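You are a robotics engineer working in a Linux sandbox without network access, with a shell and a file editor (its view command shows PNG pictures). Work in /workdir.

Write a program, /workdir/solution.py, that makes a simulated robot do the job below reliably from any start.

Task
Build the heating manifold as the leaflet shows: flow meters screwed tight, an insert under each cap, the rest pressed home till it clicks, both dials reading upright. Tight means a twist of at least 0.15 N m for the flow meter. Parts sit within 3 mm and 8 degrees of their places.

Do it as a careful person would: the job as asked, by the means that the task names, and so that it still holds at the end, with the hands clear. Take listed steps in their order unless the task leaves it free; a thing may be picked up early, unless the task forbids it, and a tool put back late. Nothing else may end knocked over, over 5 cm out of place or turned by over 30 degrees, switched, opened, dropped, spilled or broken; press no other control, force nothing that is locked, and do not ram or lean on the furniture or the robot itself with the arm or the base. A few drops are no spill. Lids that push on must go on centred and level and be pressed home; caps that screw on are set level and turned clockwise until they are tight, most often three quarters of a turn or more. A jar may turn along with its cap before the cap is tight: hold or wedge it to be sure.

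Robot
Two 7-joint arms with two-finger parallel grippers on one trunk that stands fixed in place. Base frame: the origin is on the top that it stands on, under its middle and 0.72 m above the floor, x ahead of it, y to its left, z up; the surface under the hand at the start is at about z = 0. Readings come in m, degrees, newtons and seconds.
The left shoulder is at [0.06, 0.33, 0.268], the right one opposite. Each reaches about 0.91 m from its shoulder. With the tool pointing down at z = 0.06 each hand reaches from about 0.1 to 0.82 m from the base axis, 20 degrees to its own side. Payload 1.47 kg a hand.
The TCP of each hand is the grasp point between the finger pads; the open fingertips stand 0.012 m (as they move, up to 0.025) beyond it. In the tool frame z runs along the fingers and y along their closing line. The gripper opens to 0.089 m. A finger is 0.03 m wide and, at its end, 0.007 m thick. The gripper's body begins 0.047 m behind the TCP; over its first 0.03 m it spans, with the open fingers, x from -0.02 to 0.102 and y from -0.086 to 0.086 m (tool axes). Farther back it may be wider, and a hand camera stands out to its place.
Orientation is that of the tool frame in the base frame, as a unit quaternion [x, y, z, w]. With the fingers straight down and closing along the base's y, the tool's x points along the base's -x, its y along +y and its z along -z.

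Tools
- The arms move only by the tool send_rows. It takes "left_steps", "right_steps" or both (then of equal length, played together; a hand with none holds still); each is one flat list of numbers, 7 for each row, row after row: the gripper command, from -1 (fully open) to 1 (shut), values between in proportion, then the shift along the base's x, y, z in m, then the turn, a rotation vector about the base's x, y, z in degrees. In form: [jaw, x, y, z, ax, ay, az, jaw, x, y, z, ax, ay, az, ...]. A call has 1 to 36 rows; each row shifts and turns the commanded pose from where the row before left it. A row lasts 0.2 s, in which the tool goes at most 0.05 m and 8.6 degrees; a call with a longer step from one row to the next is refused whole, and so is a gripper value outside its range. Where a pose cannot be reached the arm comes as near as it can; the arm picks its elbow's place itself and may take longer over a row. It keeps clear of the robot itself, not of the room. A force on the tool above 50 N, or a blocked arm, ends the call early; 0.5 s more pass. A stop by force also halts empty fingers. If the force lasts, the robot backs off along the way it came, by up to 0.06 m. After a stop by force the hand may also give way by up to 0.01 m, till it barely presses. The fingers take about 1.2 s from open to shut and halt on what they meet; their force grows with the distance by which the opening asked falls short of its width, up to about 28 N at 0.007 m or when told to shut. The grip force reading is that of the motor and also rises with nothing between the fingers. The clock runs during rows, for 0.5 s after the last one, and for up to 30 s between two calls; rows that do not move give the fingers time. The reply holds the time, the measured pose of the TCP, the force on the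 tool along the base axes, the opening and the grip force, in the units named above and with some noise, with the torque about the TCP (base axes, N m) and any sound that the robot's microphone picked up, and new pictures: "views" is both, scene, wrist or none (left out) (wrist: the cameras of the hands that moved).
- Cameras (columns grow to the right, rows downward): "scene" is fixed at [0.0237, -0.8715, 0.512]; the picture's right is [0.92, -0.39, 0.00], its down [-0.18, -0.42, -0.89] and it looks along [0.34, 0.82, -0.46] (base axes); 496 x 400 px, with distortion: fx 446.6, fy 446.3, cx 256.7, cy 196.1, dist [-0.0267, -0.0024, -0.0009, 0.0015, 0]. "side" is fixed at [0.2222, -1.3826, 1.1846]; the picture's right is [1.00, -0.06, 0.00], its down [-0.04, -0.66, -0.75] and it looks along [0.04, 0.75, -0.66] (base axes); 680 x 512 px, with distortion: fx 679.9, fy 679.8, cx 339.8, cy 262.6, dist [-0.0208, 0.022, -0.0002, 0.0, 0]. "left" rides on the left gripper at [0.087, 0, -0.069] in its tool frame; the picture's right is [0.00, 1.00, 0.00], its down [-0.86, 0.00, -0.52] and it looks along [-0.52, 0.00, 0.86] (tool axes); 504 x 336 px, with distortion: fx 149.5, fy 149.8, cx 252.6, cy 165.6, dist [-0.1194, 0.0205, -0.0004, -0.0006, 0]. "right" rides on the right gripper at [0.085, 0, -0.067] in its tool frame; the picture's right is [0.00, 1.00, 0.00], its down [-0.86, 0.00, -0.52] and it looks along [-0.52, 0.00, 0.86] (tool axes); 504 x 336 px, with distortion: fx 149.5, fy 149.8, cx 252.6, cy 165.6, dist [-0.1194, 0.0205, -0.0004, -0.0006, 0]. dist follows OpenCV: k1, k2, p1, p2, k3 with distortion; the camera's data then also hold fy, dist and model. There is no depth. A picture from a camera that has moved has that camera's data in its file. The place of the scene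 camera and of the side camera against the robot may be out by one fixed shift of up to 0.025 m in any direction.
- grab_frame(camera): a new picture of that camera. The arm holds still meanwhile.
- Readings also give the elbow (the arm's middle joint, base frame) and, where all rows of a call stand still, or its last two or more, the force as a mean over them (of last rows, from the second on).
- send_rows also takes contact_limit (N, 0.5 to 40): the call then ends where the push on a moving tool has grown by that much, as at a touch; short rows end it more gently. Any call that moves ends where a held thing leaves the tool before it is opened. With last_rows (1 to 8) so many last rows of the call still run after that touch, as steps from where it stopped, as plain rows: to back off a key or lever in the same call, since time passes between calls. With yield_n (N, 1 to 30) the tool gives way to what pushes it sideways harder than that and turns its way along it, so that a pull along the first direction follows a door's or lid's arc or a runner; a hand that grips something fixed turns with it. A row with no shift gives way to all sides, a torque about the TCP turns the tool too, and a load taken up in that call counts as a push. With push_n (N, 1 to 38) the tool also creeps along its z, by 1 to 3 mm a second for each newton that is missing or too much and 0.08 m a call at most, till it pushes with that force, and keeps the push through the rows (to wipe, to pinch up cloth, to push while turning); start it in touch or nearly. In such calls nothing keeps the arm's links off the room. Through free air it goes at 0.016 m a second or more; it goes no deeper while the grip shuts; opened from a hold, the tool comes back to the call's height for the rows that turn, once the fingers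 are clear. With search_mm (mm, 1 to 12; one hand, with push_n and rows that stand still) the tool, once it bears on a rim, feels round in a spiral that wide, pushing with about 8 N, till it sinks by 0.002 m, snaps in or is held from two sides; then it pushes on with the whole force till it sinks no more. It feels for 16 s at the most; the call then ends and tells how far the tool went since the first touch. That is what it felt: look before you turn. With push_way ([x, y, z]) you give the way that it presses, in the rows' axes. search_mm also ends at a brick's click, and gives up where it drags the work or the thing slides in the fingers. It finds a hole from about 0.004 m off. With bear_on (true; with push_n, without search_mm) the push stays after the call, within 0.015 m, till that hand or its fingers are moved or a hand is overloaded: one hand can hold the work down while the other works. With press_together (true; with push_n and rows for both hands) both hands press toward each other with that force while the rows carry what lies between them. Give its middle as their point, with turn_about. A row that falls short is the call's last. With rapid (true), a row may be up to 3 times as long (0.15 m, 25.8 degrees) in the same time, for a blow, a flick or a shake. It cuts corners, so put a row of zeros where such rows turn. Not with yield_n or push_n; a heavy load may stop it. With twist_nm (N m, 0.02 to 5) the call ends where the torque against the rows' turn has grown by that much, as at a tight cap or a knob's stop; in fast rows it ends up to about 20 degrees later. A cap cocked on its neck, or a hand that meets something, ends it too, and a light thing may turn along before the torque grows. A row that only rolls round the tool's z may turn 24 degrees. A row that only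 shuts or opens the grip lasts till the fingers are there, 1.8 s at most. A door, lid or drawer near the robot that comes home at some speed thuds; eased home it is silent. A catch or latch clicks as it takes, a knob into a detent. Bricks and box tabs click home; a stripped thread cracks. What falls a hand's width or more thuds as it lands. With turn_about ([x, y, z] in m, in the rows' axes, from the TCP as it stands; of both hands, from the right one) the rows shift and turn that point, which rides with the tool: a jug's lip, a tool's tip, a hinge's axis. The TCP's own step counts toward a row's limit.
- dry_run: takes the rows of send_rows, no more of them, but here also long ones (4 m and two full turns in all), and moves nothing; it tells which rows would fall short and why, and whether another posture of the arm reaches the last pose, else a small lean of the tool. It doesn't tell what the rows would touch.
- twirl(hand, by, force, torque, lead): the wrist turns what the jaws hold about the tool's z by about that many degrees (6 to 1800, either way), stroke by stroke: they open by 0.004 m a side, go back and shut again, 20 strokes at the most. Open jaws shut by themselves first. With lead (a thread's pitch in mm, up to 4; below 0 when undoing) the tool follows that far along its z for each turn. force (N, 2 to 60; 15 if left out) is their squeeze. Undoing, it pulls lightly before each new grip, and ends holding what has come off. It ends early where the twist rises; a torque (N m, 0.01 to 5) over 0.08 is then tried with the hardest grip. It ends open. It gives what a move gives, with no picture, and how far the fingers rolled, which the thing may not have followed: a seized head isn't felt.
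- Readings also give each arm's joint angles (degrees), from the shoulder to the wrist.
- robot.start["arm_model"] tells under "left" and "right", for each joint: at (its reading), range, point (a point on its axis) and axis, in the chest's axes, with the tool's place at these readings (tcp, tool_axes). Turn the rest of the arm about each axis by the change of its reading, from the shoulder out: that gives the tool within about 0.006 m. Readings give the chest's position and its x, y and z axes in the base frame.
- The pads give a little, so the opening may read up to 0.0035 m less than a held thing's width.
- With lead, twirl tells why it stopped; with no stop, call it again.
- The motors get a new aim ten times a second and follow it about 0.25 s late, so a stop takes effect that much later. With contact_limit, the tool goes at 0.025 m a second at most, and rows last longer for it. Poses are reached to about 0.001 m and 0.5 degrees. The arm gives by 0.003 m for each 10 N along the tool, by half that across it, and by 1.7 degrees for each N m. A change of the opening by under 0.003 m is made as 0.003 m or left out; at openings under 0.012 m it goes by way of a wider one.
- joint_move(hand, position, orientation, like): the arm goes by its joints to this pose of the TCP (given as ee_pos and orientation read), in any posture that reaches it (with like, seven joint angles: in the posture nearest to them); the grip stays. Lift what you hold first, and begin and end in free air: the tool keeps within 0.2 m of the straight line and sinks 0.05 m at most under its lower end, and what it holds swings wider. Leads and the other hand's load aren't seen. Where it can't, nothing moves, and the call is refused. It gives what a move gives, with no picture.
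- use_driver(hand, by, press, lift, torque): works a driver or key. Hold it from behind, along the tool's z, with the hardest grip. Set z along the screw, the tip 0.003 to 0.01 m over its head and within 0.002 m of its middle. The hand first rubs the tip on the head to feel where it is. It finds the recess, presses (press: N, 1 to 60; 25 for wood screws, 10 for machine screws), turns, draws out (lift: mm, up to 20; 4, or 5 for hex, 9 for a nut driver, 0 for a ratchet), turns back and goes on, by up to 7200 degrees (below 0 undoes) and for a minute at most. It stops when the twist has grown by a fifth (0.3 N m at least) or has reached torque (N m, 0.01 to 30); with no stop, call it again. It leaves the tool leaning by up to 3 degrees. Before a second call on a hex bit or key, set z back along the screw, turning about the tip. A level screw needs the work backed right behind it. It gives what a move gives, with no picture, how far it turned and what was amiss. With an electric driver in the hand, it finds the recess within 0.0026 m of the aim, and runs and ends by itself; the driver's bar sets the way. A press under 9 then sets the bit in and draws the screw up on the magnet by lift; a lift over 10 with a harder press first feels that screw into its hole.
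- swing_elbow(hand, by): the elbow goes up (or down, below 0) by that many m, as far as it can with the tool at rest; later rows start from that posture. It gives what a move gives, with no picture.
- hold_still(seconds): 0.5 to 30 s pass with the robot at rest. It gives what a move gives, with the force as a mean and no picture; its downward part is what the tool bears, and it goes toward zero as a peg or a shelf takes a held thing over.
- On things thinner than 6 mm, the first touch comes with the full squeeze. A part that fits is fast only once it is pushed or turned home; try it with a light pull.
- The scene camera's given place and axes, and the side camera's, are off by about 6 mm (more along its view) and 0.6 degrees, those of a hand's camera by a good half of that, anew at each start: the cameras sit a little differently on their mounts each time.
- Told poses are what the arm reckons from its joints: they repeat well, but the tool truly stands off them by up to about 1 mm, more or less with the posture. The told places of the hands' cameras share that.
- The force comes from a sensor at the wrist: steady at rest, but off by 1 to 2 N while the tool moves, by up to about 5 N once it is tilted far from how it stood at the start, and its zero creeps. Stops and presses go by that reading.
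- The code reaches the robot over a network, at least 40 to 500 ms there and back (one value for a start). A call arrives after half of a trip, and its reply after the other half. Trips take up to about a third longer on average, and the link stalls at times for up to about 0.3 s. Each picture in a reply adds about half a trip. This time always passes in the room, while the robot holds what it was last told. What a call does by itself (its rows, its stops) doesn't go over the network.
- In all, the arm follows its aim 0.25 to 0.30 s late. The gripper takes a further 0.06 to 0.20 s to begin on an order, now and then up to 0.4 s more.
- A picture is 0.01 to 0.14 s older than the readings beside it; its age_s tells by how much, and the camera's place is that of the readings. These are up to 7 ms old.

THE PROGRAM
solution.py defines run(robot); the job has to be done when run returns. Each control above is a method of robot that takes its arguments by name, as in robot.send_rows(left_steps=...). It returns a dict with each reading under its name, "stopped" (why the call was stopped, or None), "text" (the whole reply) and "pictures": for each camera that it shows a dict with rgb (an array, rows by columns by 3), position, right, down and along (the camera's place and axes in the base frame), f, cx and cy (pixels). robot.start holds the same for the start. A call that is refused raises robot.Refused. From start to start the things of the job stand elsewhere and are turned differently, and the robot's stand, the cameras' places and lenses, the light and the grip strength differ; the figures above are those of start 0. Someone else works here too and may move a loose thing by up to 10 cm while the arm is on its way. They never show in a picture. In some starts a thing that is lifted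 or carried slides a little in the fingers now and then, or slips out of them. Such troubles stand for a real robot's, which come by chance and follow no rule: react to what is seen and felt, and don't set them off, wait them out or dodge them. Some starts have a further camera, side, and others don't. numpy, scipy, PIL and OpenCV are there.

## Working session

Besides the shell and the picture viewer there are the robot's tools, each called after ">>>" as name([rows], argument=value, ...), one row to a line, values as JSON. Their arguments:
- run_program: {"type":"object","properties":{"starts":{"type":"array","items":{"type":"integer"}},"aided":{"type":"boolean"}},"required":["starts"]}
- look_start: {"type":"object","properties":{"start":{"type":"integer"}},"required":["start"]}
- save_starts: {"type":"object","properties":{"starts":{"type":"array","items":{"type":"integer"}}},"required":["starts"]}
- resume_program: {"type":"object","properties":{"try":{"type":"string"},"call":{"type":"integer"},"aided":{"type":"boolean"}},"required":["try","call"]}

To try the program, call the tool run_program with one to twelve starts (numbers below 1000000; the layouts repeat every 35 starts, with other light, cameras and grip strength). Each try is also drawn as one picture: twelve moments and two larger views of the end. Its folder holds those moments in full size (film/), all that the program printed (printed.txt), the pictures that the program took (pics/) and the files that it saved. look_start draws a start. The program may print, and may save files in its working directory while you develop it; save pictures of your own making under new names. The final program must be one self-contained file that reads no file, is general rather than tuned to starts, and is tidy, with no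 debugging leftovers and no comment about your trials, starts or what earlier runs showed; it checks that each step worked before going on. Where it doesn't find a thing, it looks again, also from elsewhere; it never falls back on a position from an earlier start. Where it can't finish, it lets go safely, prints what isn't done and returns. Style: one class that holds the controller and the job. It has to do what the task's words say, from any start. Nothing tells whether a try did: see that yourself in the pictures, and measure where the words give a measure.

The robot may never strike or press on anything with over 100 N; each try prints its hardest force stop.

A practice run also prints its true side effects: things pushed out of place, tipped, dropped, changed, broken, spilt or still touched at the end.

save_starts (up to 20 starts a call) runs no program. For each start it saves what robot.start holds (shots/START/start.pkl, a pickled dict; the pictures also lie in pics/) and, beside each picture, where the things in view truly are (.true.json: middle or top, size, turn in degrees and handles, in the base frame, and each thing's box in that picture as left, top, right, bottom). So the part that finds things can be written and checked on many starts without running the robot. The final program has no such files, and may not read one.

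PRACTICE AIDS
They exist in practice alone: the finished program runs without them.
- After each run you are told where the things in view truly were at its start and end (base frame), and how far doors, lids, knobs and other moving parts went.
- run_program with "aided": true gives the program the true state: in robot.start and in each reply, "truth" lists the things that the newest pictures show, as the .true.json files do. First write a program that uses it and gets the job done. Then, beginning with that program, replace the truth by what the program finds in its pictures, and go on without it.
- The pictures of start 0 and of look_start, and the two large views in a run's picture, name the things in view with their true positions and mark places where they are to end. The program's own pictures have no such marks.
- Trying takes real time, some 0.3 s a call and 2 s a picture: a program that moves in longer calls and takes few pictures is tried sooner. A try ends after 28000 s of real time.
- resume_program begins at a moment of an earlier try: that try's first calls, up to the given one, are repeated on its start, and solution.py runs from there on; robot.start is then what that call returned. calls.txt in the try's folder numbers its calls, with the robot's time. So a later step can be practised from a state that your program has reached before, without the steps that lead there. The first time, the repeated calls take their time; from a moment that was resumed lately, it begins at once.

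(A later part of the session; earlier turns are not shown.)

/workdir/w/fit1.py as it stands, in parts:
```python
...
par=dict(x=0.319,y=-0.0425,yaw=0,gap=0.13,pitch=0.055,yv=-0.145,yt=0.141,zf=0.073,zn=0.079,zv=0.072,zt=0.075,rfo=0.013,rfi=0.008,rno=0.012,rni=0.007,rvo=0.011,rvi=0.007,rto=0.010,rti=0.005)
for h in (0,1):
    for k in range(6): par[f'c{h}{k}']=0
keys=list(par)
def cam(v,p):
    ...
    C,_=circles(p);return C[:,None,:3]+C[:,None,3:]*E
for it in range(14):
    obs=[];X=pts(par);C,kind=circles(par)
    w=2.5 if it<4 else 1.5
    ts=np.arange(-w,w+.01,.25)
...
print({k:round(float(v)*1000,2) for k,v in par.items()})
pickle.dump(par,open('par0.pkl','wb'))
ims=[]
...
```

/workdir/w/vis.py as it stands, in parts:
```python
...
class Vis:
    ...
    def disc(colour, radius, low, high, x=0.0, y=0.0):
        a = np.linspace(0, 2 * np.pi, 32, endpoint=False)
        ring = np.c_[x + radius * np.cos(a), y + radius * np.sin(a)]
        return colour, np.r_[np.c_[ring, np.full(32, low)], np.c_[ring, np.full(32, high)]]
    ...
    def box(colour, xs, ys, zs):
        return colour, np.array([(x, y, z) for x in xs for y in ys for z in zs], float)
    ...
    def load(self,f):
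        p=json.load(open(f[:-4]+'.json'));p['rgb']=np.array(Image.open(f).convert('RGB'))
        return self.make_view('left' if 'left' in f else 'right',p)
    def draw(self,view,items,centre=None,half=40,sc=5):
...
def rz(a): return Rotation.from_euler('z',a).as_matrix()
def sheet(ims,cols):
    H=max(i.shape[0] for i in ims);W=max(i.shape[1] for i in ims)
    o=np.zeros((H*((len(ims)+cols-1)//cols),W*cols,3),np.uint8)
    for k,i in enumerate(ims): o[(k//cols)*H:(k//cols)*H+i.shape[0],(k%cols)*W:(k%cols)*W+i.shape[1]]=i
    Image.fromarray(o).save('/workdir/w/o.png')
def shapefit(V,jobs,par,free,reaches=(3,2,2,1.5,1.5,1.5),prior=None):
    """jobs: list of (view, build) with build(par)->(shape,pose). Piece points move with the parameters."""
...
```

View /workdir/w/o.png

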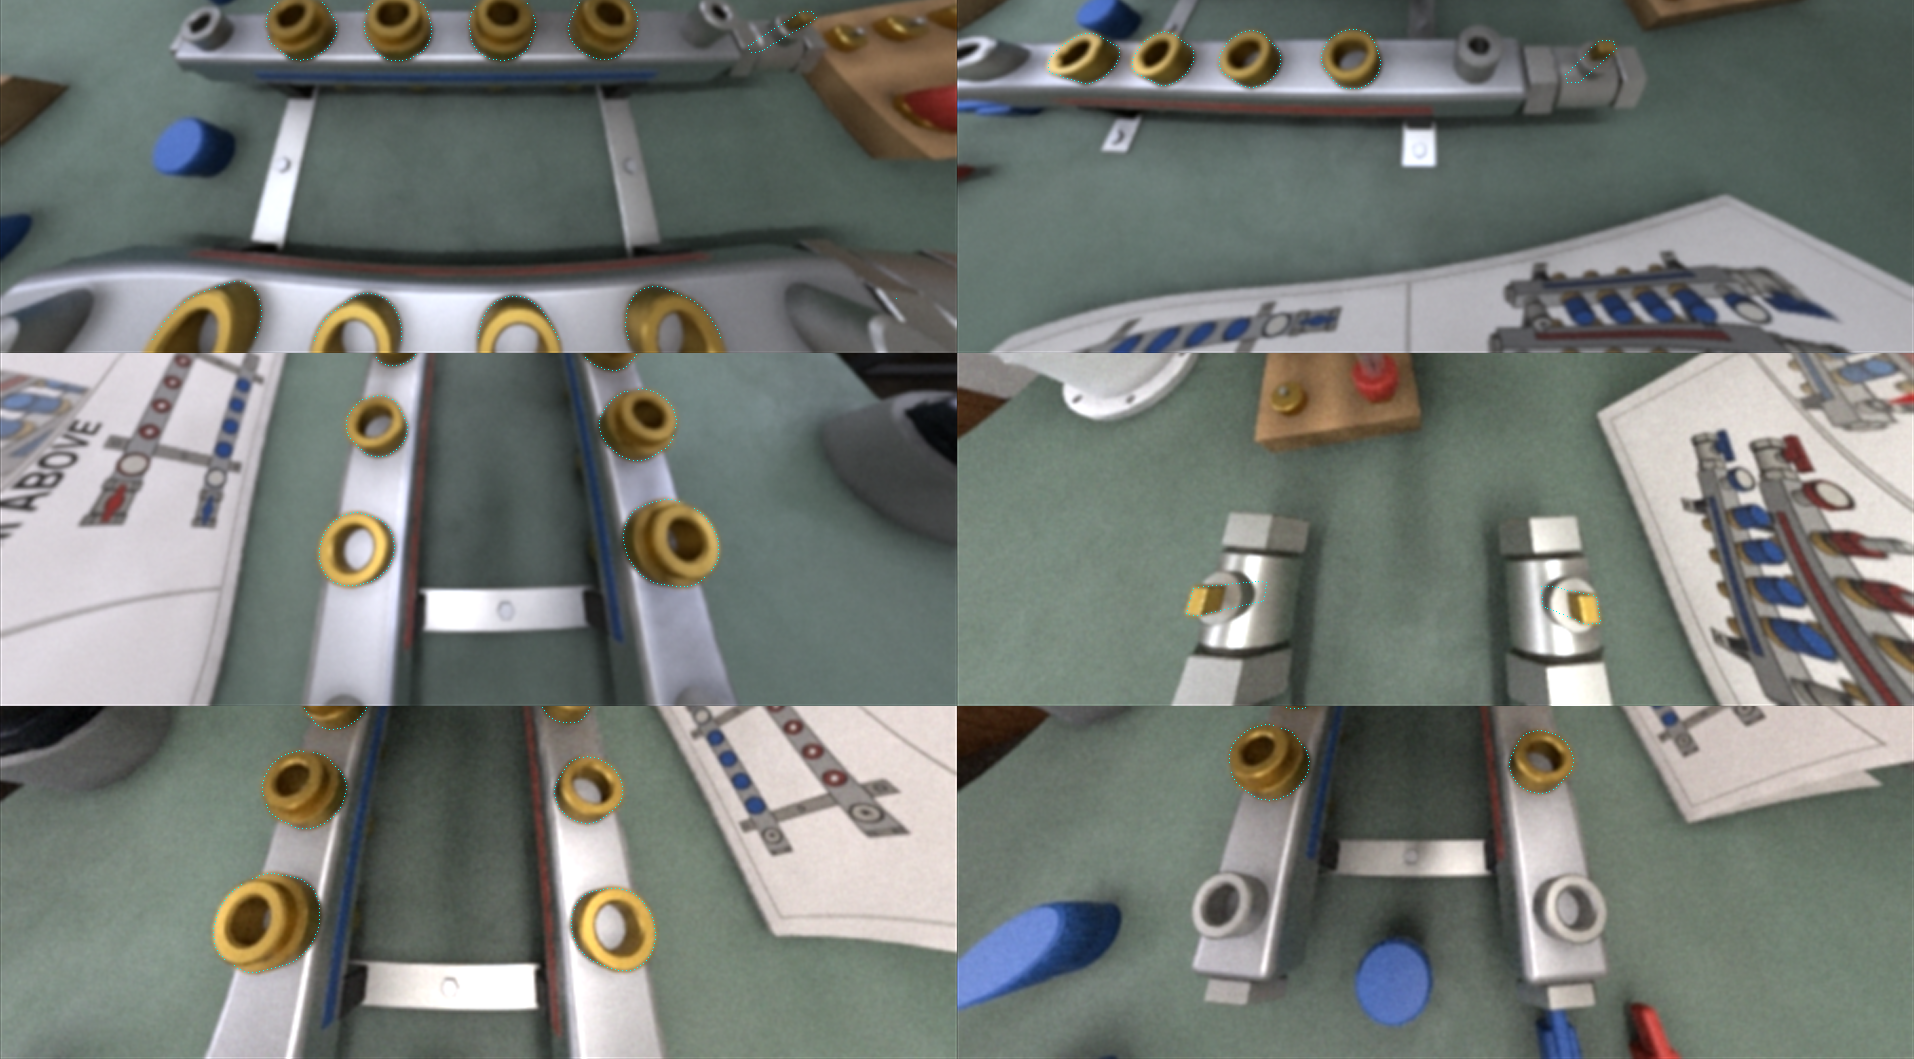

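```bash
cd /workdir/w; python3 - <<'E'
import re
s=open('fit1.py').read()
s=s.replace("keys=list(par)","""p0=pickle.load(open('par0.pkl','rb'))
par.update(x=p0['x'],y=p0['y'],zf=.0767,zn=.0827,zv=.077,zt=.085,yt=.1445,rfo=.0135,rno=.0135)
for h,n in ((0,'right'),(1,'left')):
    for k in range(6): par[f'c{h}{k}']=p0[f'{n}{k}']
keys=[k for k in par if k[0]!='c' and k not in('x','y','yaw','gap','pitch')]""").replace("range(14)","range(6)").replace("w=2.5 if it<4 else 1.5","w=1.5").replace("pickle.dump(par,open('par0.pkl','wb'))","")
exec(s)
E
cat > fit3.py <<'E'
from vis import *
V=Vis();p0=pickle.load(open('par0.pkl','rb'))
for h in V.mount: V.mount[h]=np.array([p0[f'{h}{k}'] for k in range(6)])
L=lambda r,n:V.load(glob.glob(f'../runs/{r:03d}_*/pics/{n:03d}_*.png')[0])
I=np.eye(3);ims=[]
def job(name,vs,par,mk,fixed=(),lim=185):
    par.setdefault('yaw',0);par.setdefault('z',0)
    def build(p): return mk(p),(np.array([p['x'],p['y'],p['z']]),rz(p['yaw']))
    vs=[L(*v) for v in vs]
    for v in vs:v.limit=lim
    print(name);shapefit(V,[(v,build) for v in vs],par,['x','y'],(4,3))
    shapefit(V,[(v,build) for v in vs],par,[k for k in par if k not in fixed+('z',)],(2,1.5,1.5,1.5))
    S,pose=build(par)
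    for v in vs[:4]: ims.append(V.draw(v,[(S,pose)],pose[0]+[0,0,0.02],30,4))
job('cap',[(4,49),(4,34),(4,54),(5,54),(5,89),(5,74)],dict(x=.318,y=-.218,r=.0175,h=.03),lambda p:[V.disc('blue',p['r'],0,p['h'])],('yaw',))
job('handle',[(4,49),(4,34),(4,64),(5,57),(5,89),(4,16)],dict(x=.446,y=-.265,yaw=np.radians(8),hx=.008,hy=.01,h1=.012,bx=.0035,by=.028,b0=.01,b1=.02),lambda p:[V.box('red',[-p['hx'],p['hx']],[-p['hy'],p['hy']],[0,p['h1']]),V.box('red',[-p['bx'],p['bx']],[-p['by'],p['by']],[p['b0'],p['b1']])])
job('meter',[(4,27),(4,44),(5,47),(5,67),(4,71),(6,70),(6,92)],dict(x=.301,y=.284,z=.012,r=.0135,c0=.018,c1=.036),lambda p:[V.disc('red',p['r'],p['c0'],p['c1']),V.disc(None,.007,.036,.064)],('yaw',),215)
job('insert',[(4,44),(5,47),(5,67),(4,71),(6,70),(6,92),(6,95)],dict(x=.242,y=.273,z=.006,r=.011,c0=.018,c1=.029),lambda p:[V.disc('gilt',p['r'],p['c0'],p['c1'])],('yaw',),215)
job('dial',[(4,59),(4,64),(5,54),(4,37),(4,49)],dict(x=.293,y=-.406,z=.006,r=.02,c0=.019,c1=.034),lambda p:[V.disc('red',p['r'],p['c0'],p['c1'])],('yaw',))
job('face',[(4,59),(4,64),(5,54),(4,37)],dict(x=.293,y=-.406,z=.006,r=.017,c1=.034),lambda p:[V.disc('white',p['r'],p['c1']-1e-4,p['c1'])],('yaw',))
job('dialb',[(4,59),(4,64)],dict(x=.291,y=-.478,z=.006,r=.02,c0=.019,c1=.034),lambda p:[V.disc('blue',p['r'],p['c0'],p['c1'])],('yaw','c0','c1'))
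job('vent',[(4,59),(4,64),(4,49),(5,57)],dict(x=.355,y=-.408,z=.014,r=.005,c0=.05,c1=.057),lambda p:[V.disc('black',p['r'],p['c0'],p['c1'])],('yaw',),200)
sheet(ims,8)
E
python3 fit3.py
```

```text
0 2099 0.3980574809762557
1 2222 0.43118940746750833
2 2255 0.35366879410845403
3 2439 0.3935447526069927
4 2458 0.42999347464839077
5 2450 0.46937947130174607
{'x': 323.91, 'y': -43.17, 'yaw': 0.0, 'gap': 130.0, 'pitch': 55.0, 'yv': -145.82, 'yt': 144.25, 'zf': 75.43, 'zn': 81.51, 'zv': 76.12, 'zt': 83.67, 'rfo': 13.93, 'rfi': 8.29, 'rno': 13.95, 'rni': 7.77, 'rvo': 11.39, 'rvi': 7.26, 'rto': 10.78, 'rti': 4.66, 'c00': -0.65, 'c01': -0.65, 'c02': -10.29, 'c03': -1.8, 'c04': 3.37, 'c05': -2.56, 'c10': 1.36, 'c11': -2.78, 'c12': -0.32, 'c13': 4.74, 'c14': -1.11, 'c15': -4.63}
cap
362 med 0.455 {'x': 319.0, 'y': -218.83}
296 med 0.208 {'x': 318.97, 'y': -218.75, 'r': 17.49, 'h': 28.08}
handle
184 med 0.604 {'x': 447.38, 'y': -266.25}
178 med 0.224 {'x': 447.59, 'y': -265.98, 'yaw': 143.63, 'hx': 7.43, 'hy': 8.96, 'h1': 15.56, 'bx': 3.53, 'by': 27.04, 'b0': 7.92, 'b1': 17.97}
meter
293 med 0.533 {'x': 302.02, 'y': 282.97}
259 med 0.338 {'x': 302.05, 'y': 283.22, 'r': 13.66, 'c0': 18.67, 'c1': 34.4}
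insert
233 med 0.419 {'x': 242.81, 'y': 272.5}
147 med 0.197 {'x': 242.9, 'y': 272.43, 'r': 10.29, 'c0': 18.88, 'c1': 28.19}
dial
222 med 0.814 {'x': 293.77, 'y': -406.72}
234 med 0.241 {'x': 293.73, 'y': -407.15, 'r': 19.97, 'c0': 21.84, 'c1': 36.12}
face
178 med 0.162 {'x': 293.8, 'y': -407.03}
176 med 0.103 {'x': 293.77, 'y': -407.05, 'r': 16.91, 'c1': 33.9}
dialb
129 med 0.329 {'x': 291.97, 'y': -479.65}
126 med 0.285 {'x': 292.08, 'y': -479.63, 'r': 19.89}
vent
58 med 0.583 {'x': 355.55, 'y': -409.01}
68 med 0.155 {'x': 355.84, 'y': -408.8, 'r': 4.65, 'c0': 47.72, 'c1': 55.72}
```

View /workdir/w/o.png

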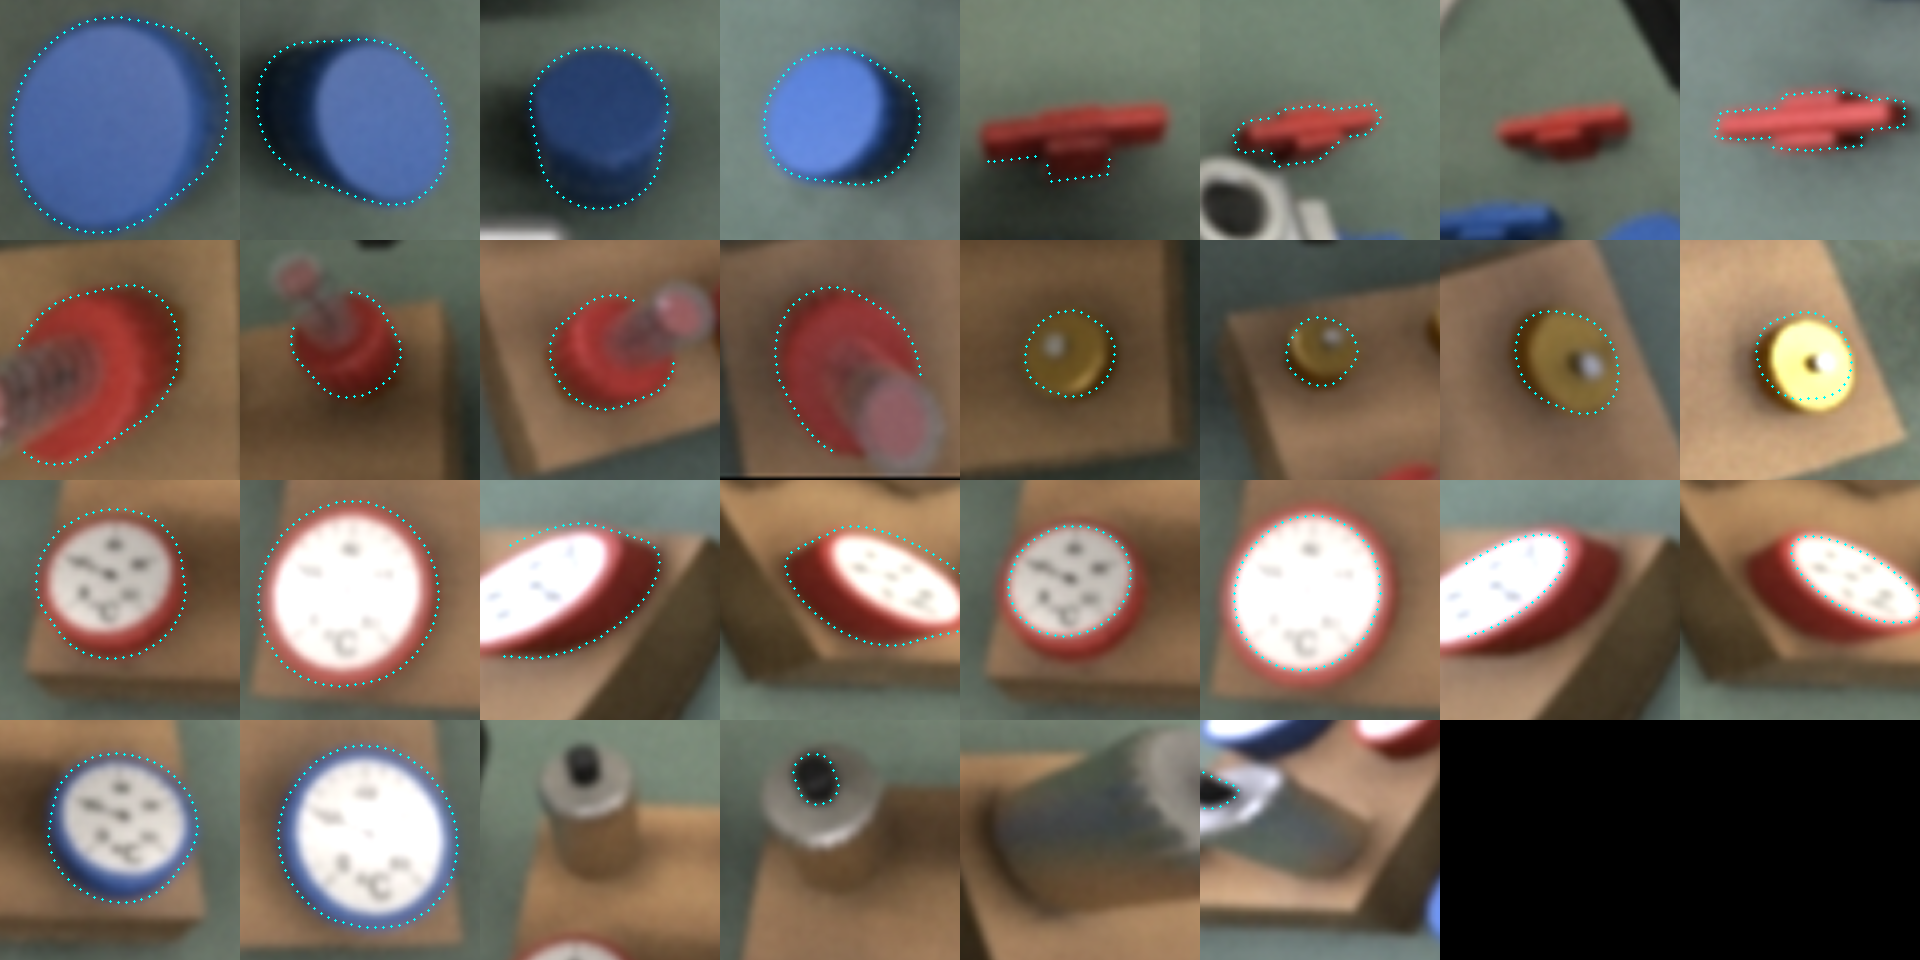

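```bash
cd /workdir; ls; ls w; cat w/base.py
```

```text
pics
runs
shots
solution.py
start0
w
all.txt
base.py
cam.py
fit1.py
fit2.py
fit3.py
leaf.py
m.png
m2.png
man.pkl
mont.py
o.png
o1.png
orth.py
par0.pkl
rng.py
summ.py
t1.py
t2.py
t3.py
t4.py
truth.pkl
vis.py
import numpy as np, cv2, pickle, json, time
from scipy.spatial.transform import Rotation as Rot
DOWN=Rot.from_quat([0,1,0,0])
def ori(yaw=0,pitch=0,roll=0):
    return Rot.from_euler('z',yaw,degrees=True)*Rot.from_euler('y',-pitch,degrees=True)*Rot.from_euler('x',roll,degrees=True)*DOWN
class B:
    def __init__(s,robot):
        s.r=robot; s.st=robot.start; s.jaw={'left':-1,'right':-1}
    def pos(s,h): return np.array(s.st[h+'_ee_pos'])
    def rot(s,h): return Rot.from_quat(s.st[h+'_orientation'])
    def show(s,h,tag=''):
        st=s.st
        print(tag,'t',st['clock'],'p',st[h+'_ee_pos'],'q',st[h+'_orientation'],'F',st[h+'_wrist_force'],'T',st[h+'_torque'],'w',st[h+'_gripper_width'],st[h+'_grasp_force'],'stop',st['stopped'],[ (k,v) for k,v in st.items() if not k.startswith(('left','right','chest','head')) and k not in('text','pictures','clock','stopped','truth','arm_model')])
    def rows(s,h,rows,**k):
        s.st=s.r.send_rows(**{h+'_steps':[float(x) for r in rows for x in r]},**k); return s.st
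    def go(s,h,p=None,R=None,step=0.04,tail=1,**k):
        p=s.pos(h) if p is None else np.array(p,float)
        d=p-s.pos(h); rv=np.zeros(3) if R is None else (R*s.rot(h).inv()).as_rotvec(degrees=True)
        n=int(max(1,np.ceil(np.linalg.norm(d)/step),np.ceil(np.linalg.norm(rv)/8)))
        rows=[[s.jaw[h],*(d/n),*(rv/n)]]*n+[[s.jaw[h],0,0,0,0,0,0]]*tail
        while len(rows)>36:
            s.rows(h,rows[:36],**k); rows=rows[36:]
            if s.st['stopped']: return s.st
        return s.rows(h,rows,**k)
    def grip(s,h,w,n=1):
        s.jaw[h]=float(np.clip(1-2*w/0.0888,-1,1)); return s.rows(h,[[s.jaw[h],0,0,0,0,0,0]]*n)
    def pic(s,h):
        r=s.r.grab_frame(camera=h); return r

class Arm:
    def __init__(s,m,chest):
        s.at=np.array(m['at']);s.rng=np.array(m['range']);s.P=np.array(m['point'])+chest;s.A=np.array(m['axis'],float)
        s.A/=np.linalg.norm(s.A,axis=1)[:,None]
        s.tcp=np.array(m['tcp'])+chest;s.R=np.array(m['tool_axes']).T
        s.sg=np.sign(s.A[0,2])
    def fk(s,q):
        R=np.eye(3);t=np.zeros(3);P=[];A=[]
        Rs=Rot.from_rotvec(s.A*np.radians(np.array(q)-s.at)[:,None]).as_matrix()
        for i in range(7):
            P.append(R@s.P[i]+t);A.append(R@s.A[i])
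            t=t+R@(s.P[i]-Rs[i]@s.P[i]);R=R@Rs[i]
        return R@s.tcp+t,R@s.R,np.array(P),np.array(A)
    def ik(s,p,R,q3=0):
        R=R.as_matrix();p=np.array(p,float)
        az=np.degrees(np.arctan2(*(p-s.P[0])[1::-1]))
        yaw=np.degrees(np.arctan2(-R[1,0],-R[0,0]))
        q=np.array([s.sg*az,0,q3,100,0,80,(s.sg*(az-yaw))%360-180.])
        idx=[0,1,3,4,5,6]
        for it in range(60):
            x,Rq,P,A=s.fk(q)
            e=np.r_[p-x,0.3*Rot.from_matrix(R@Rq.T).as_rotvec()]
            if np.linalg.norm(e)<2e-4: return q
            J=np.c_[np.cross(A,x-P),0.3*A].T[:,idx]
            d=np.degrees(J.T@np.linalg.solve(J@J.T+1e-4*np.eye(6),e))
            q[idx]+=d*min(1,20/np.abs(d).max());q=np.clip(q,s.rng[:,0],s.rng[:,1])
        return None
def arms(st): return {h:Arm(st['arm_model'][h],np.array(st['chest position'])) for h in('left','right')}
def jm(b,h,p,R):
    q=arms(b.r.start if 'arm_model' in b.r.start else b.st0)[h].ik(p,R)
    b.st=b.r.joint_move(hand=h,position=[float(x) for x in p],orientation=[float(x) for x in R.as_quat()],like=[float(x) for x in q])
    print('jm',h,q.round(0),b.st[h+'_joint angles'],b.st['clock'],b.st['stopped'])
def ik2(s,p,R,q3,flip,fix=2):
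    R=R.as_matrix();p=np.array(p,float)
    az=np.degrees(np.arctan2(*(p-s.P[0])[1::-1]))
    yaw=np.degrees(np.arctan2(-R[1,0],-R[0,0]))
    q=np.array([s.sg*az-q3,-20,q3,150,flip,-40 if abs(flip)>100 else 40,(s.sg*(az-yaw)+flip)%360-180.])
    idx=[i for i in range(7) if i!=fix]
    for it in range(100):
        x,Rq,P,A=s.fk(q)
        e=np.r_[p-x,0.3*Rot.from_matrix(R@Rq.T).as_rotvec()]
        if np.linalg.norm(e)<2e-4: return (q+180)%360-180+np.array([0,0,0,360*(q[3]>180),0,0,0])
        J=np.c_[np.cross(A,x-P),0.3*A].T[:,idx]
        d=np.degrees(J.T@np.linalg.solve(J@J.T+1e-4*np.eye(6),e))
        q[idx]+=d*min(1,20/np.abs(d).max())
    return None
```

```bash
cd /workdir; cat w/vis.py; cat w/t2.py; cat w/cam.py; cat w/mont.py
```

```text
from types import SimpleNamespace as Record
import cv2, json, glob, pickle
import numpy as np
from scipy.optimize import least_squares
from scipy.spatial.transform import Rotation
from PIL import Image
np.set_printoptions(precision=4,suppress=True,linewidth=170)
TINT = {'brass': (1.0, 0.0, -1.0), 'gilt': (-0.9, 1.9, -1.0), 'red': (1.0, -1.4, 0.0), 'blue': (-0.8, -0.2, 1.0),
        'black': (-0.33, -0.33, -0.33), 'white': (0.0, 0.0, 1.0)}
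class Vis:
    def __init__(self): self.mount={'left':np.zeros(6),'right':np.zeros(6)}
    @staticmethod
    def disc(colour, radius, low, high, x=0.0, y=0.0):
        a = np.linspace(0, 2 * np.pi, 32, endpoint=False)
        ring = np.c_[x + radius * np.cos(a), y + radius * np.sin(a)]
        return colour, np.r_[np.c_[ring, np.full(32, low)], np.c_[ring, np.full(32, high)]]
    @staticmethod
    def box(colour, xs, ys, zs):
        return colour, np.array([(x, y, z) for x in xs for y in ys for z in zs], float)
    def make_view(self, hand, picture):
        rgb = picture['rgb'].astype(np.float32)
        white = np.median(rgb[-30:-5, 190:320].reshape(-1, 3), axis=0)
        rgb *= white.mean() / white
        return Record(hand=hand, rgb=cv2.GaussianBlur(rgb, (0, 0), 0.6), position=np.array(picture['position'], float),
                      axes=np.array([picture[k] for k in ('right', 'down', 'along')], float),
                      focal=np.array([picture['f'], picture.get('fy', picture['f'])]),
                      centre=np.array([picture['cx'], picture['cy']]), dist=np.array(picture['dist'], float))
    def camera(self, view):
        m = self.mount[view.hand]
        return view.position + m[:3] @ view.axes, cv2.Rodrigues(m[3:])[0] @ view.axes
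    def project(self, view, points):
        origin, axes = self.camera(view)
        c = (np.asarray(points) - origin) @ axes.T
        depth = np.maximum(c[..., 2], 0.2 * np.linalg.norm(c, axis=-1))
        x, y = c[..., 0] / depth, c[..., 1] / depth
        k1, k2, p1, p2, k3 = view.dist
        r2 = x * x + y * y
        g = 1 + r2 * (k1 + r2 * (k2 + r2 * k3))
        bent = np.stack([x * g + 2 * p1 * x * y + p2 * (r2 + 2 * x * x), y * g + p1 * (r2 + 2 * y * y) + 2 * p2 * x * y], -1)
        return bent * view.focal + view.centre
    @staticmethod
    def depth_inside(hull, uv):
        edge = np.roll(hull, -1, 0) - hull
        normal = np.c_[edge[:, 1], -edge[:, 0]] / (np.linalg.norm(edge, axis=1)[:, None] + 1e-9)
        return -((uv[:, None] - hull) * normal).sum(2).max(1)
    def outline(self, view, shape, pose):
        p, R = pose
        origin = self.camera(view)[0]
        pieces = []
        for colour, local in shape:
            world = local @ R.T + p
            uv = self.project(view, world)
            if uv[:, 0].max() < 0 or uv[:, 0].min() > 504 or uv[:, 1].max() < 0 or uv[:, 1].min() > 262: continue
            ids = cv2.convexHull(uv.astype(np.float32), returnPoints=False).ravel()
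            pieces.append((colour, local[ids], uv[ids], np.linalg.norm(world.mean(0) - origin)))
        out = []
        for i, (colour, local, hull, far) in enumerate(pieces):
            if colour is None or len(hull)<3: continue
            edge = np.roll(hull, -1, 0) - hull
            length = np.linalg.norm(edge, axis=1)
            run = np.r_[0, np.cumsum(length)]
            s = np.linspace(0, run[-1], int(np.clip(run[-1] / 2, 12, 80)), endpoint=False) + 0.3
            k = np.minimum(np.searchsorted(run, s, 'right') - 1, len(hull) - 1)
            t = ((s - run[k]) / (length[k] + 1e-9))[:, None]
            points = local[k] * (1 - t) + np.roll(local, -1, 0)[k] * t
            uv = self.project(view, points @ R.T + p)
            normal = np.c_[edge[k, 1], -edge[k, 0]] / (length[k, None] + 1e-9)
            keep = (uv[:, 0] > 25) & (uv[:, 0] < 479) & (uv[:, 1] > 6) & (uv[:, 1] < getattr(view,'limit',185))
            for j, (other, _, cover, distance) in enumerate(pieces):
                if j != i and (other == colour or distance < far):
                    keep &= self.depth_inside(cover, uv) < -0.7
            out.append((colour, points[keep], uv[keep], normal[keep]))
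        return out
    def edges(self, view, shape, pose, reach):
        steps = np.arange(-reach - 1, reach + 1.01, 0.5)
        rows = []
        for colour, points, uv, normal in self.outline(view, shape, pose):
            if not len(points): continue
            at = (uv[:, None] + normal[:, None] * steps[:, None]).astype(np.float32)
            rgb = cv2.remap(view.rgb, at[..., 0], at[..., 1], cv2.INTER_LINEAR, borderMode=cv2.BORDER_REPLICATE)
            value = rgb @ np.array(TINT[colour])
            if reach > 2 and colour not in ('black', 'white'):
                value = 100 * value / (rgb.max(2) + 15)
            fall = value[:, :-4] - value[:, 4:]
            k = np.clip(fall.argmax(1), 1, fall.shape[1] - 2)
            a, b, c = (fall[np.arange(len(k)), k + d] for d in (-1, 0, 1))
            good = (b >= a) & (b >= c) & (b > 5)
            shift = steps[k + 2] + 0.25 * np.clip((c - a) / (2 * b - a - c + 1e-6), -1, 1)
            rows.append(np.c_[points, uv + normal * shift[:, None], normal, good * np.clip(b / 20, 0, 1)])
        return np.concatenate(rows) if rows else np.zeros((0, 8))
    def misfit(self, view, found, pose):
        uv = self.project(view, found[:, :3] @ pose[1].T + pose[0])
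        return ((uv - found[:, 3:5]) * found[:, 5:7]).sum(1)
    def fit(self, views, shape, pose_of, start, spread, reaches=(6, 4, 3, 2, 1.5, 1.5)):
        x = start = np.array(start, float)
        spread = np.array(spread, float)
        for reach in reaches:
            found = [self.edges(v, shape, pose_of(x), reach) for v in views]
            def residual(u):
                pose = pose_of(start + u * spread)
                return np.concatenate([f[:, 7] * self.misfit(v, f, pose) for v, f in zip(views, found)] + [u * 0.7])
            x = start + spread * least_squares(residual, (x - start) / spread, loss='cauchy', f_scale=reach / 3, max_nfev=8).x
        pose = pose_of(x)
        err = np.concatenate([np.where(f[:, 7] > 0, np.abs(self.misfit(v, f, pose)), 9) for v, f in zip(views, found)])
        return x, (np.mean(err < 1.0) if len(err) else 0.0), len(err)
    def load(self,f):
        p=json.load(open(f[:-4]+'.json'));p['rgb']=np.array(Image.open(f).convert('RGB'))
        return self.make_view('left' if 'left' in f else 'right',p)
    def draw(self,view,items,centre=None,half=40,sc=5):
        if centre is None: u0,v0,w,h=0,0,504,270
        else:
            c=self.project(view,np.array(centre));u0,v0,w,h=int(c[0])-half,int(c[1])-half,2*half,2*half
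        im=cv2.warpAffine(np.clip(view.rgb*1.2,0,255).astype(np.uint8),np.float32([[sc,0,-u0*sc],[0,sc,-v0*sc]]),(int(w*sc),int(h*sc)),flags=cv2.INTER_CUBIC)
        for shape,pose in items:
            for _,_,uv,_ in self.outline(view,shape,pose):
                for u in uv: cv2.circle(im,(int(round((u[0]-u0)*sc)),int(round((u[1]-v0)*sc))),1 if sc>3 else 0,(0,255,255),-1)
        return im[::-1,::-1]
def rz(a): return Rotation.from_euler('z',a).as_matrix()
def sheet(ims,cols):
    H=max(i.shape[0] for i in ims);W=max(i.shape[1] for i in ims)
    o=np.zeros((H*((len(ims)+cols-1)//cols),W*cols,3),np.uint8)
    for k,i in enumerate(ims): o[(k//cols)*H:(k//cols)*H+i.shape[0],(k%cols)*W:(k%cols)*W+i.shape[1]]=i
    Image.fromarray(o).save('/workdir/w/o.png')
def shapefit(V,jobs,par,free,reaches=(3,2,2,1.5,1.5,1.5),prior=None):
    """jobs: list of (view, build) with build(par)->(shape,pose). Piece points move with the parameters."""
    for reach in reaches:
        F=[]
        for v,build in jobs:
            shape,pose=build(par);f=V.edges(v,shape,pose,reach);f=f[f[:,7]>0]
            allp=np.concatenate([s[1] for s in shape])
            W=np.zeros((len(f),len(allp)));o=0;best=np.full(len(f),9.)
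            for _,pts in shape:
                for k,q in enumerate(f[:,:3]):
                    if np.any(q<pts.min(0)-1e-6) or np.any(q>pts.max(0)+1e-6): continue
                    ids=np.argsort(np.linalg.norm(pts-q,axis=1))[:1];a=pts[ids[0]]
                    d=pts-a;t=np.clip((d@(q-a))/((d*d).sum(1)+1e-15),0,1);e=np.linalg.norm(a+d*t[:,None]-q,axis=1);j=e.argmin()
                    if e[j]<best[k]: best[k]=e[j];W[k]=0;W[k,o+ids[0]]+=1-t[j];W[k,o+j]+=t[j]
                o+=len(pts)
            ok=best<3e-4;F.append((f[ok],W[ok]))
        def res(x):
            p=dict(par);p.update(zip(free,x));r=[]
            for (v,build),(f,W) in zip(jobs,F):
                shape,pose=build(p);g=f.copy();g[:,:3]=W@np.concatenate([s[1] for s in shape]);r.append(V.misfit(v,g,pose)*f[:,7])
            if prior: r.append(prior(p))
            return np.concatenate(r)
        s=least_squares(res,[par[k] for k in free],loss='cauchy',f_scale=0.5,x_scale=0.001,max_nfev=8);par.update(zip(free,s.x));res(s.x)
    print(len(s.fun),'med',np.median(np.abs(s.fun)).round(3),{k:round(float(par[k])*1000,2) for k in free})
from cam import *
import glob
np.set_printoptions(precision=3,suppress=True,linewidth=160)
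def ring(res,ro,ri):
    n=int(0.03/res);y,x=np.mgrid[-n:n+1,-n:n+1]*res;r=np.hypot(x,y)
    a=(r<ro)*1.;b=((r>ro+0.004)&(r<0.026))*1.
    return (a/a.sum()-b/b.sum()).astype(np.float32)
out={}
for s in range(35):
    st=pickle.load(open(f'../shots/{s}/start.pkl','rb'))
    res=0.003;row=[s];acc=0;wt=0
    for h in ('left','right'):
        p=dict(st['pictures'][h]);rgb=p['rgb'].astype(np.float32)
        body=np.median(rgb[305:330,190:320].reshape(-1,3),0)
        top=rgb[:150].reshape(-1,3)*(body.mean()/body);g=top[(top[:,1]>1.08*top[:,0])&(top[:,1]>1.08*top[:,2])]
        t=np.median(g,0)
        noise=np.std((rgb-cv2.GaussianBlur(rgb,(0,0),1.5))[305:330,200:300])
        row+=[int(body.mean()),(body/body[1]).round(2)[[0,2]].tolist(),int(t[1]),(t/t[1]).round(2)[[0,2]].tolist(),round(float(noise),1)]
        rgb*=body.mean()/body
        y=np.clip((np.minimum(rgb[...,0],1.3*rgb[...,1])-rgb[...,2])/(rgb.max(2)+15),0,1);y[262:]=0
        p['rgb']=y;o=ortho(p,0.1,0.6,-0.6,0.7,0.07,res)
        acc=np.maximum(acc,cv2.filter2D(o,-1,ring(res,0.014,0)))
    best=(-1,)
    for yaw in range(-10,11,1):
        c,sn=np.cos(np.radians(yaw)),np.sin(np.radians(yaw));S=0
        for a in (-.065,.065):
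            for b in (-.0825,-.0275,.0275,.0825):
                dx,dy=c*a-sn*b,sn*a+c*b
                S=S+cv2.warpAffine(acc,np.float32([[1,0,dy/res],[0,1,dx/res]]),acc.shape[::-1])
        i,j=np.unravel_index(S.argmax(),S.shape)
        if S.max()>best[0]: best=(S.max()/1,0.6-i*res,0.7-j*res,yaw)
    out[s]=best[1:]
    print(*row,np.array(best))
pickle.dump(out,open('man.pkl','wb'))
import numpy as np, cv2, pickle, json
from PIL import Image
def K(p): return np.array([[p['f'],0,p['cx']],[0,p.get('fy',p['f']),p['cy']],[0,0,1.]])
def Rm(p): return np.array([p['right'],p['down'],p['along']],float)
def ray(p,uv):
    uv=np.array(uv,float).reshape(-1,1,2)
    n=cv2.undistortPointsIter(uv,K(p),np.array(p['dist'],float),None,None,(3,50,1e-9)).reshape(-1,2)
    d=np.c_[n,np.ones(len(n))]@Rm(p)
    return d/np.linalg.norm(d,axis=1)[:,None]
def proj(p,X):
    X=np.array(X,float).reshape(-1,3)
    c=(X-np.array(p['position']))@Rm(p).T
    x,y=c[:,0]/c[:,2],c[:,1]/c[:,2]
    k1,k2,p1,p2,k3=p['dist'];r2=x*x+y*y;g=1+k1*r2+k2*r2*r2+k3*r2**3
    xd=x*g+2*p1*x*y+p2*(r2+2*x*x);yd=y*g+p1*(r2+2*y*y)+2*p2*x*y
    return np.c_[p['f']*xd+p['cx'],p.get('fy',p['f'])*yd+p['cy']]
def tri(obs):
    A=np.zeros((3,3));b=np.zeros(3)
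    for p,uv in obs:
        d=ray(p,uv)[0];M=np.eye(3)-np.outer(d,d);A+=M;b+=M@np.array(p['position'])
    return np.linalg.solve(A,b)
def onz(p,uv,z):
    d=ray(p,uv);o=np.array(p['position']);return o+d*((z-o[2])/d[:,2])[:,None]
def load(path):
    p=json.load(open(path[:-4]+'.json'));p['rgb']=np.array(Image.open(path).convert('RGB'));return p
def ortho(p,x0,x1,y0,y1,z,res):
    xs=np.arange(x1,x0,-res);ys=np.arange(y1,y0,-res)
    X,Y=np.meshgrid(xs,ys,indexing='ij')
    uv=proj(p,np.c_[X.ravel(),Y.ravel(),np.full(X.size,z)]).astype(np.float32).reshape(*X.shape,2)
    return cv2.remap(p['rgb'],uv[...,0],uv[...,1],cv2.INTER_CUBIC)
import sys
from PIL import Image, ImageDraw
# usage: mont.py cols scale crop(l,t,r,b|-) files...
cols=int(sys.argv[1]);sc=float(sys.argv[2]);crop=sys.argv[3];fs=sys.argv[4:]
ims=[]
for f in fs:
    a=Image.open(f).convert('RGB')
    if crop!='-': a=a.crop(tuple(map(int,crop.split(','))))
    if ('_right' in f or '_left' in f): a=a.rotate(180)
    a=a.resize((int(a.width*sc),int(a.height*sc)),Image.BICUBIC)
    ImageDraw.Draw(a).text((3,3),f.split('/')[-1],fill=(255,255,0));ims.append(a)
W=max(a.width for a in ims);H=max(a.height for a in ims)
im=Image.new('RGB',(cols*W,((len(ims)+cols-1)//cols)*H))
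for i,a in enumerate(ims): im.paste(a,((i%cols)*W,(i//cols)*H))
im.save('/workdir/w/o.png')
```

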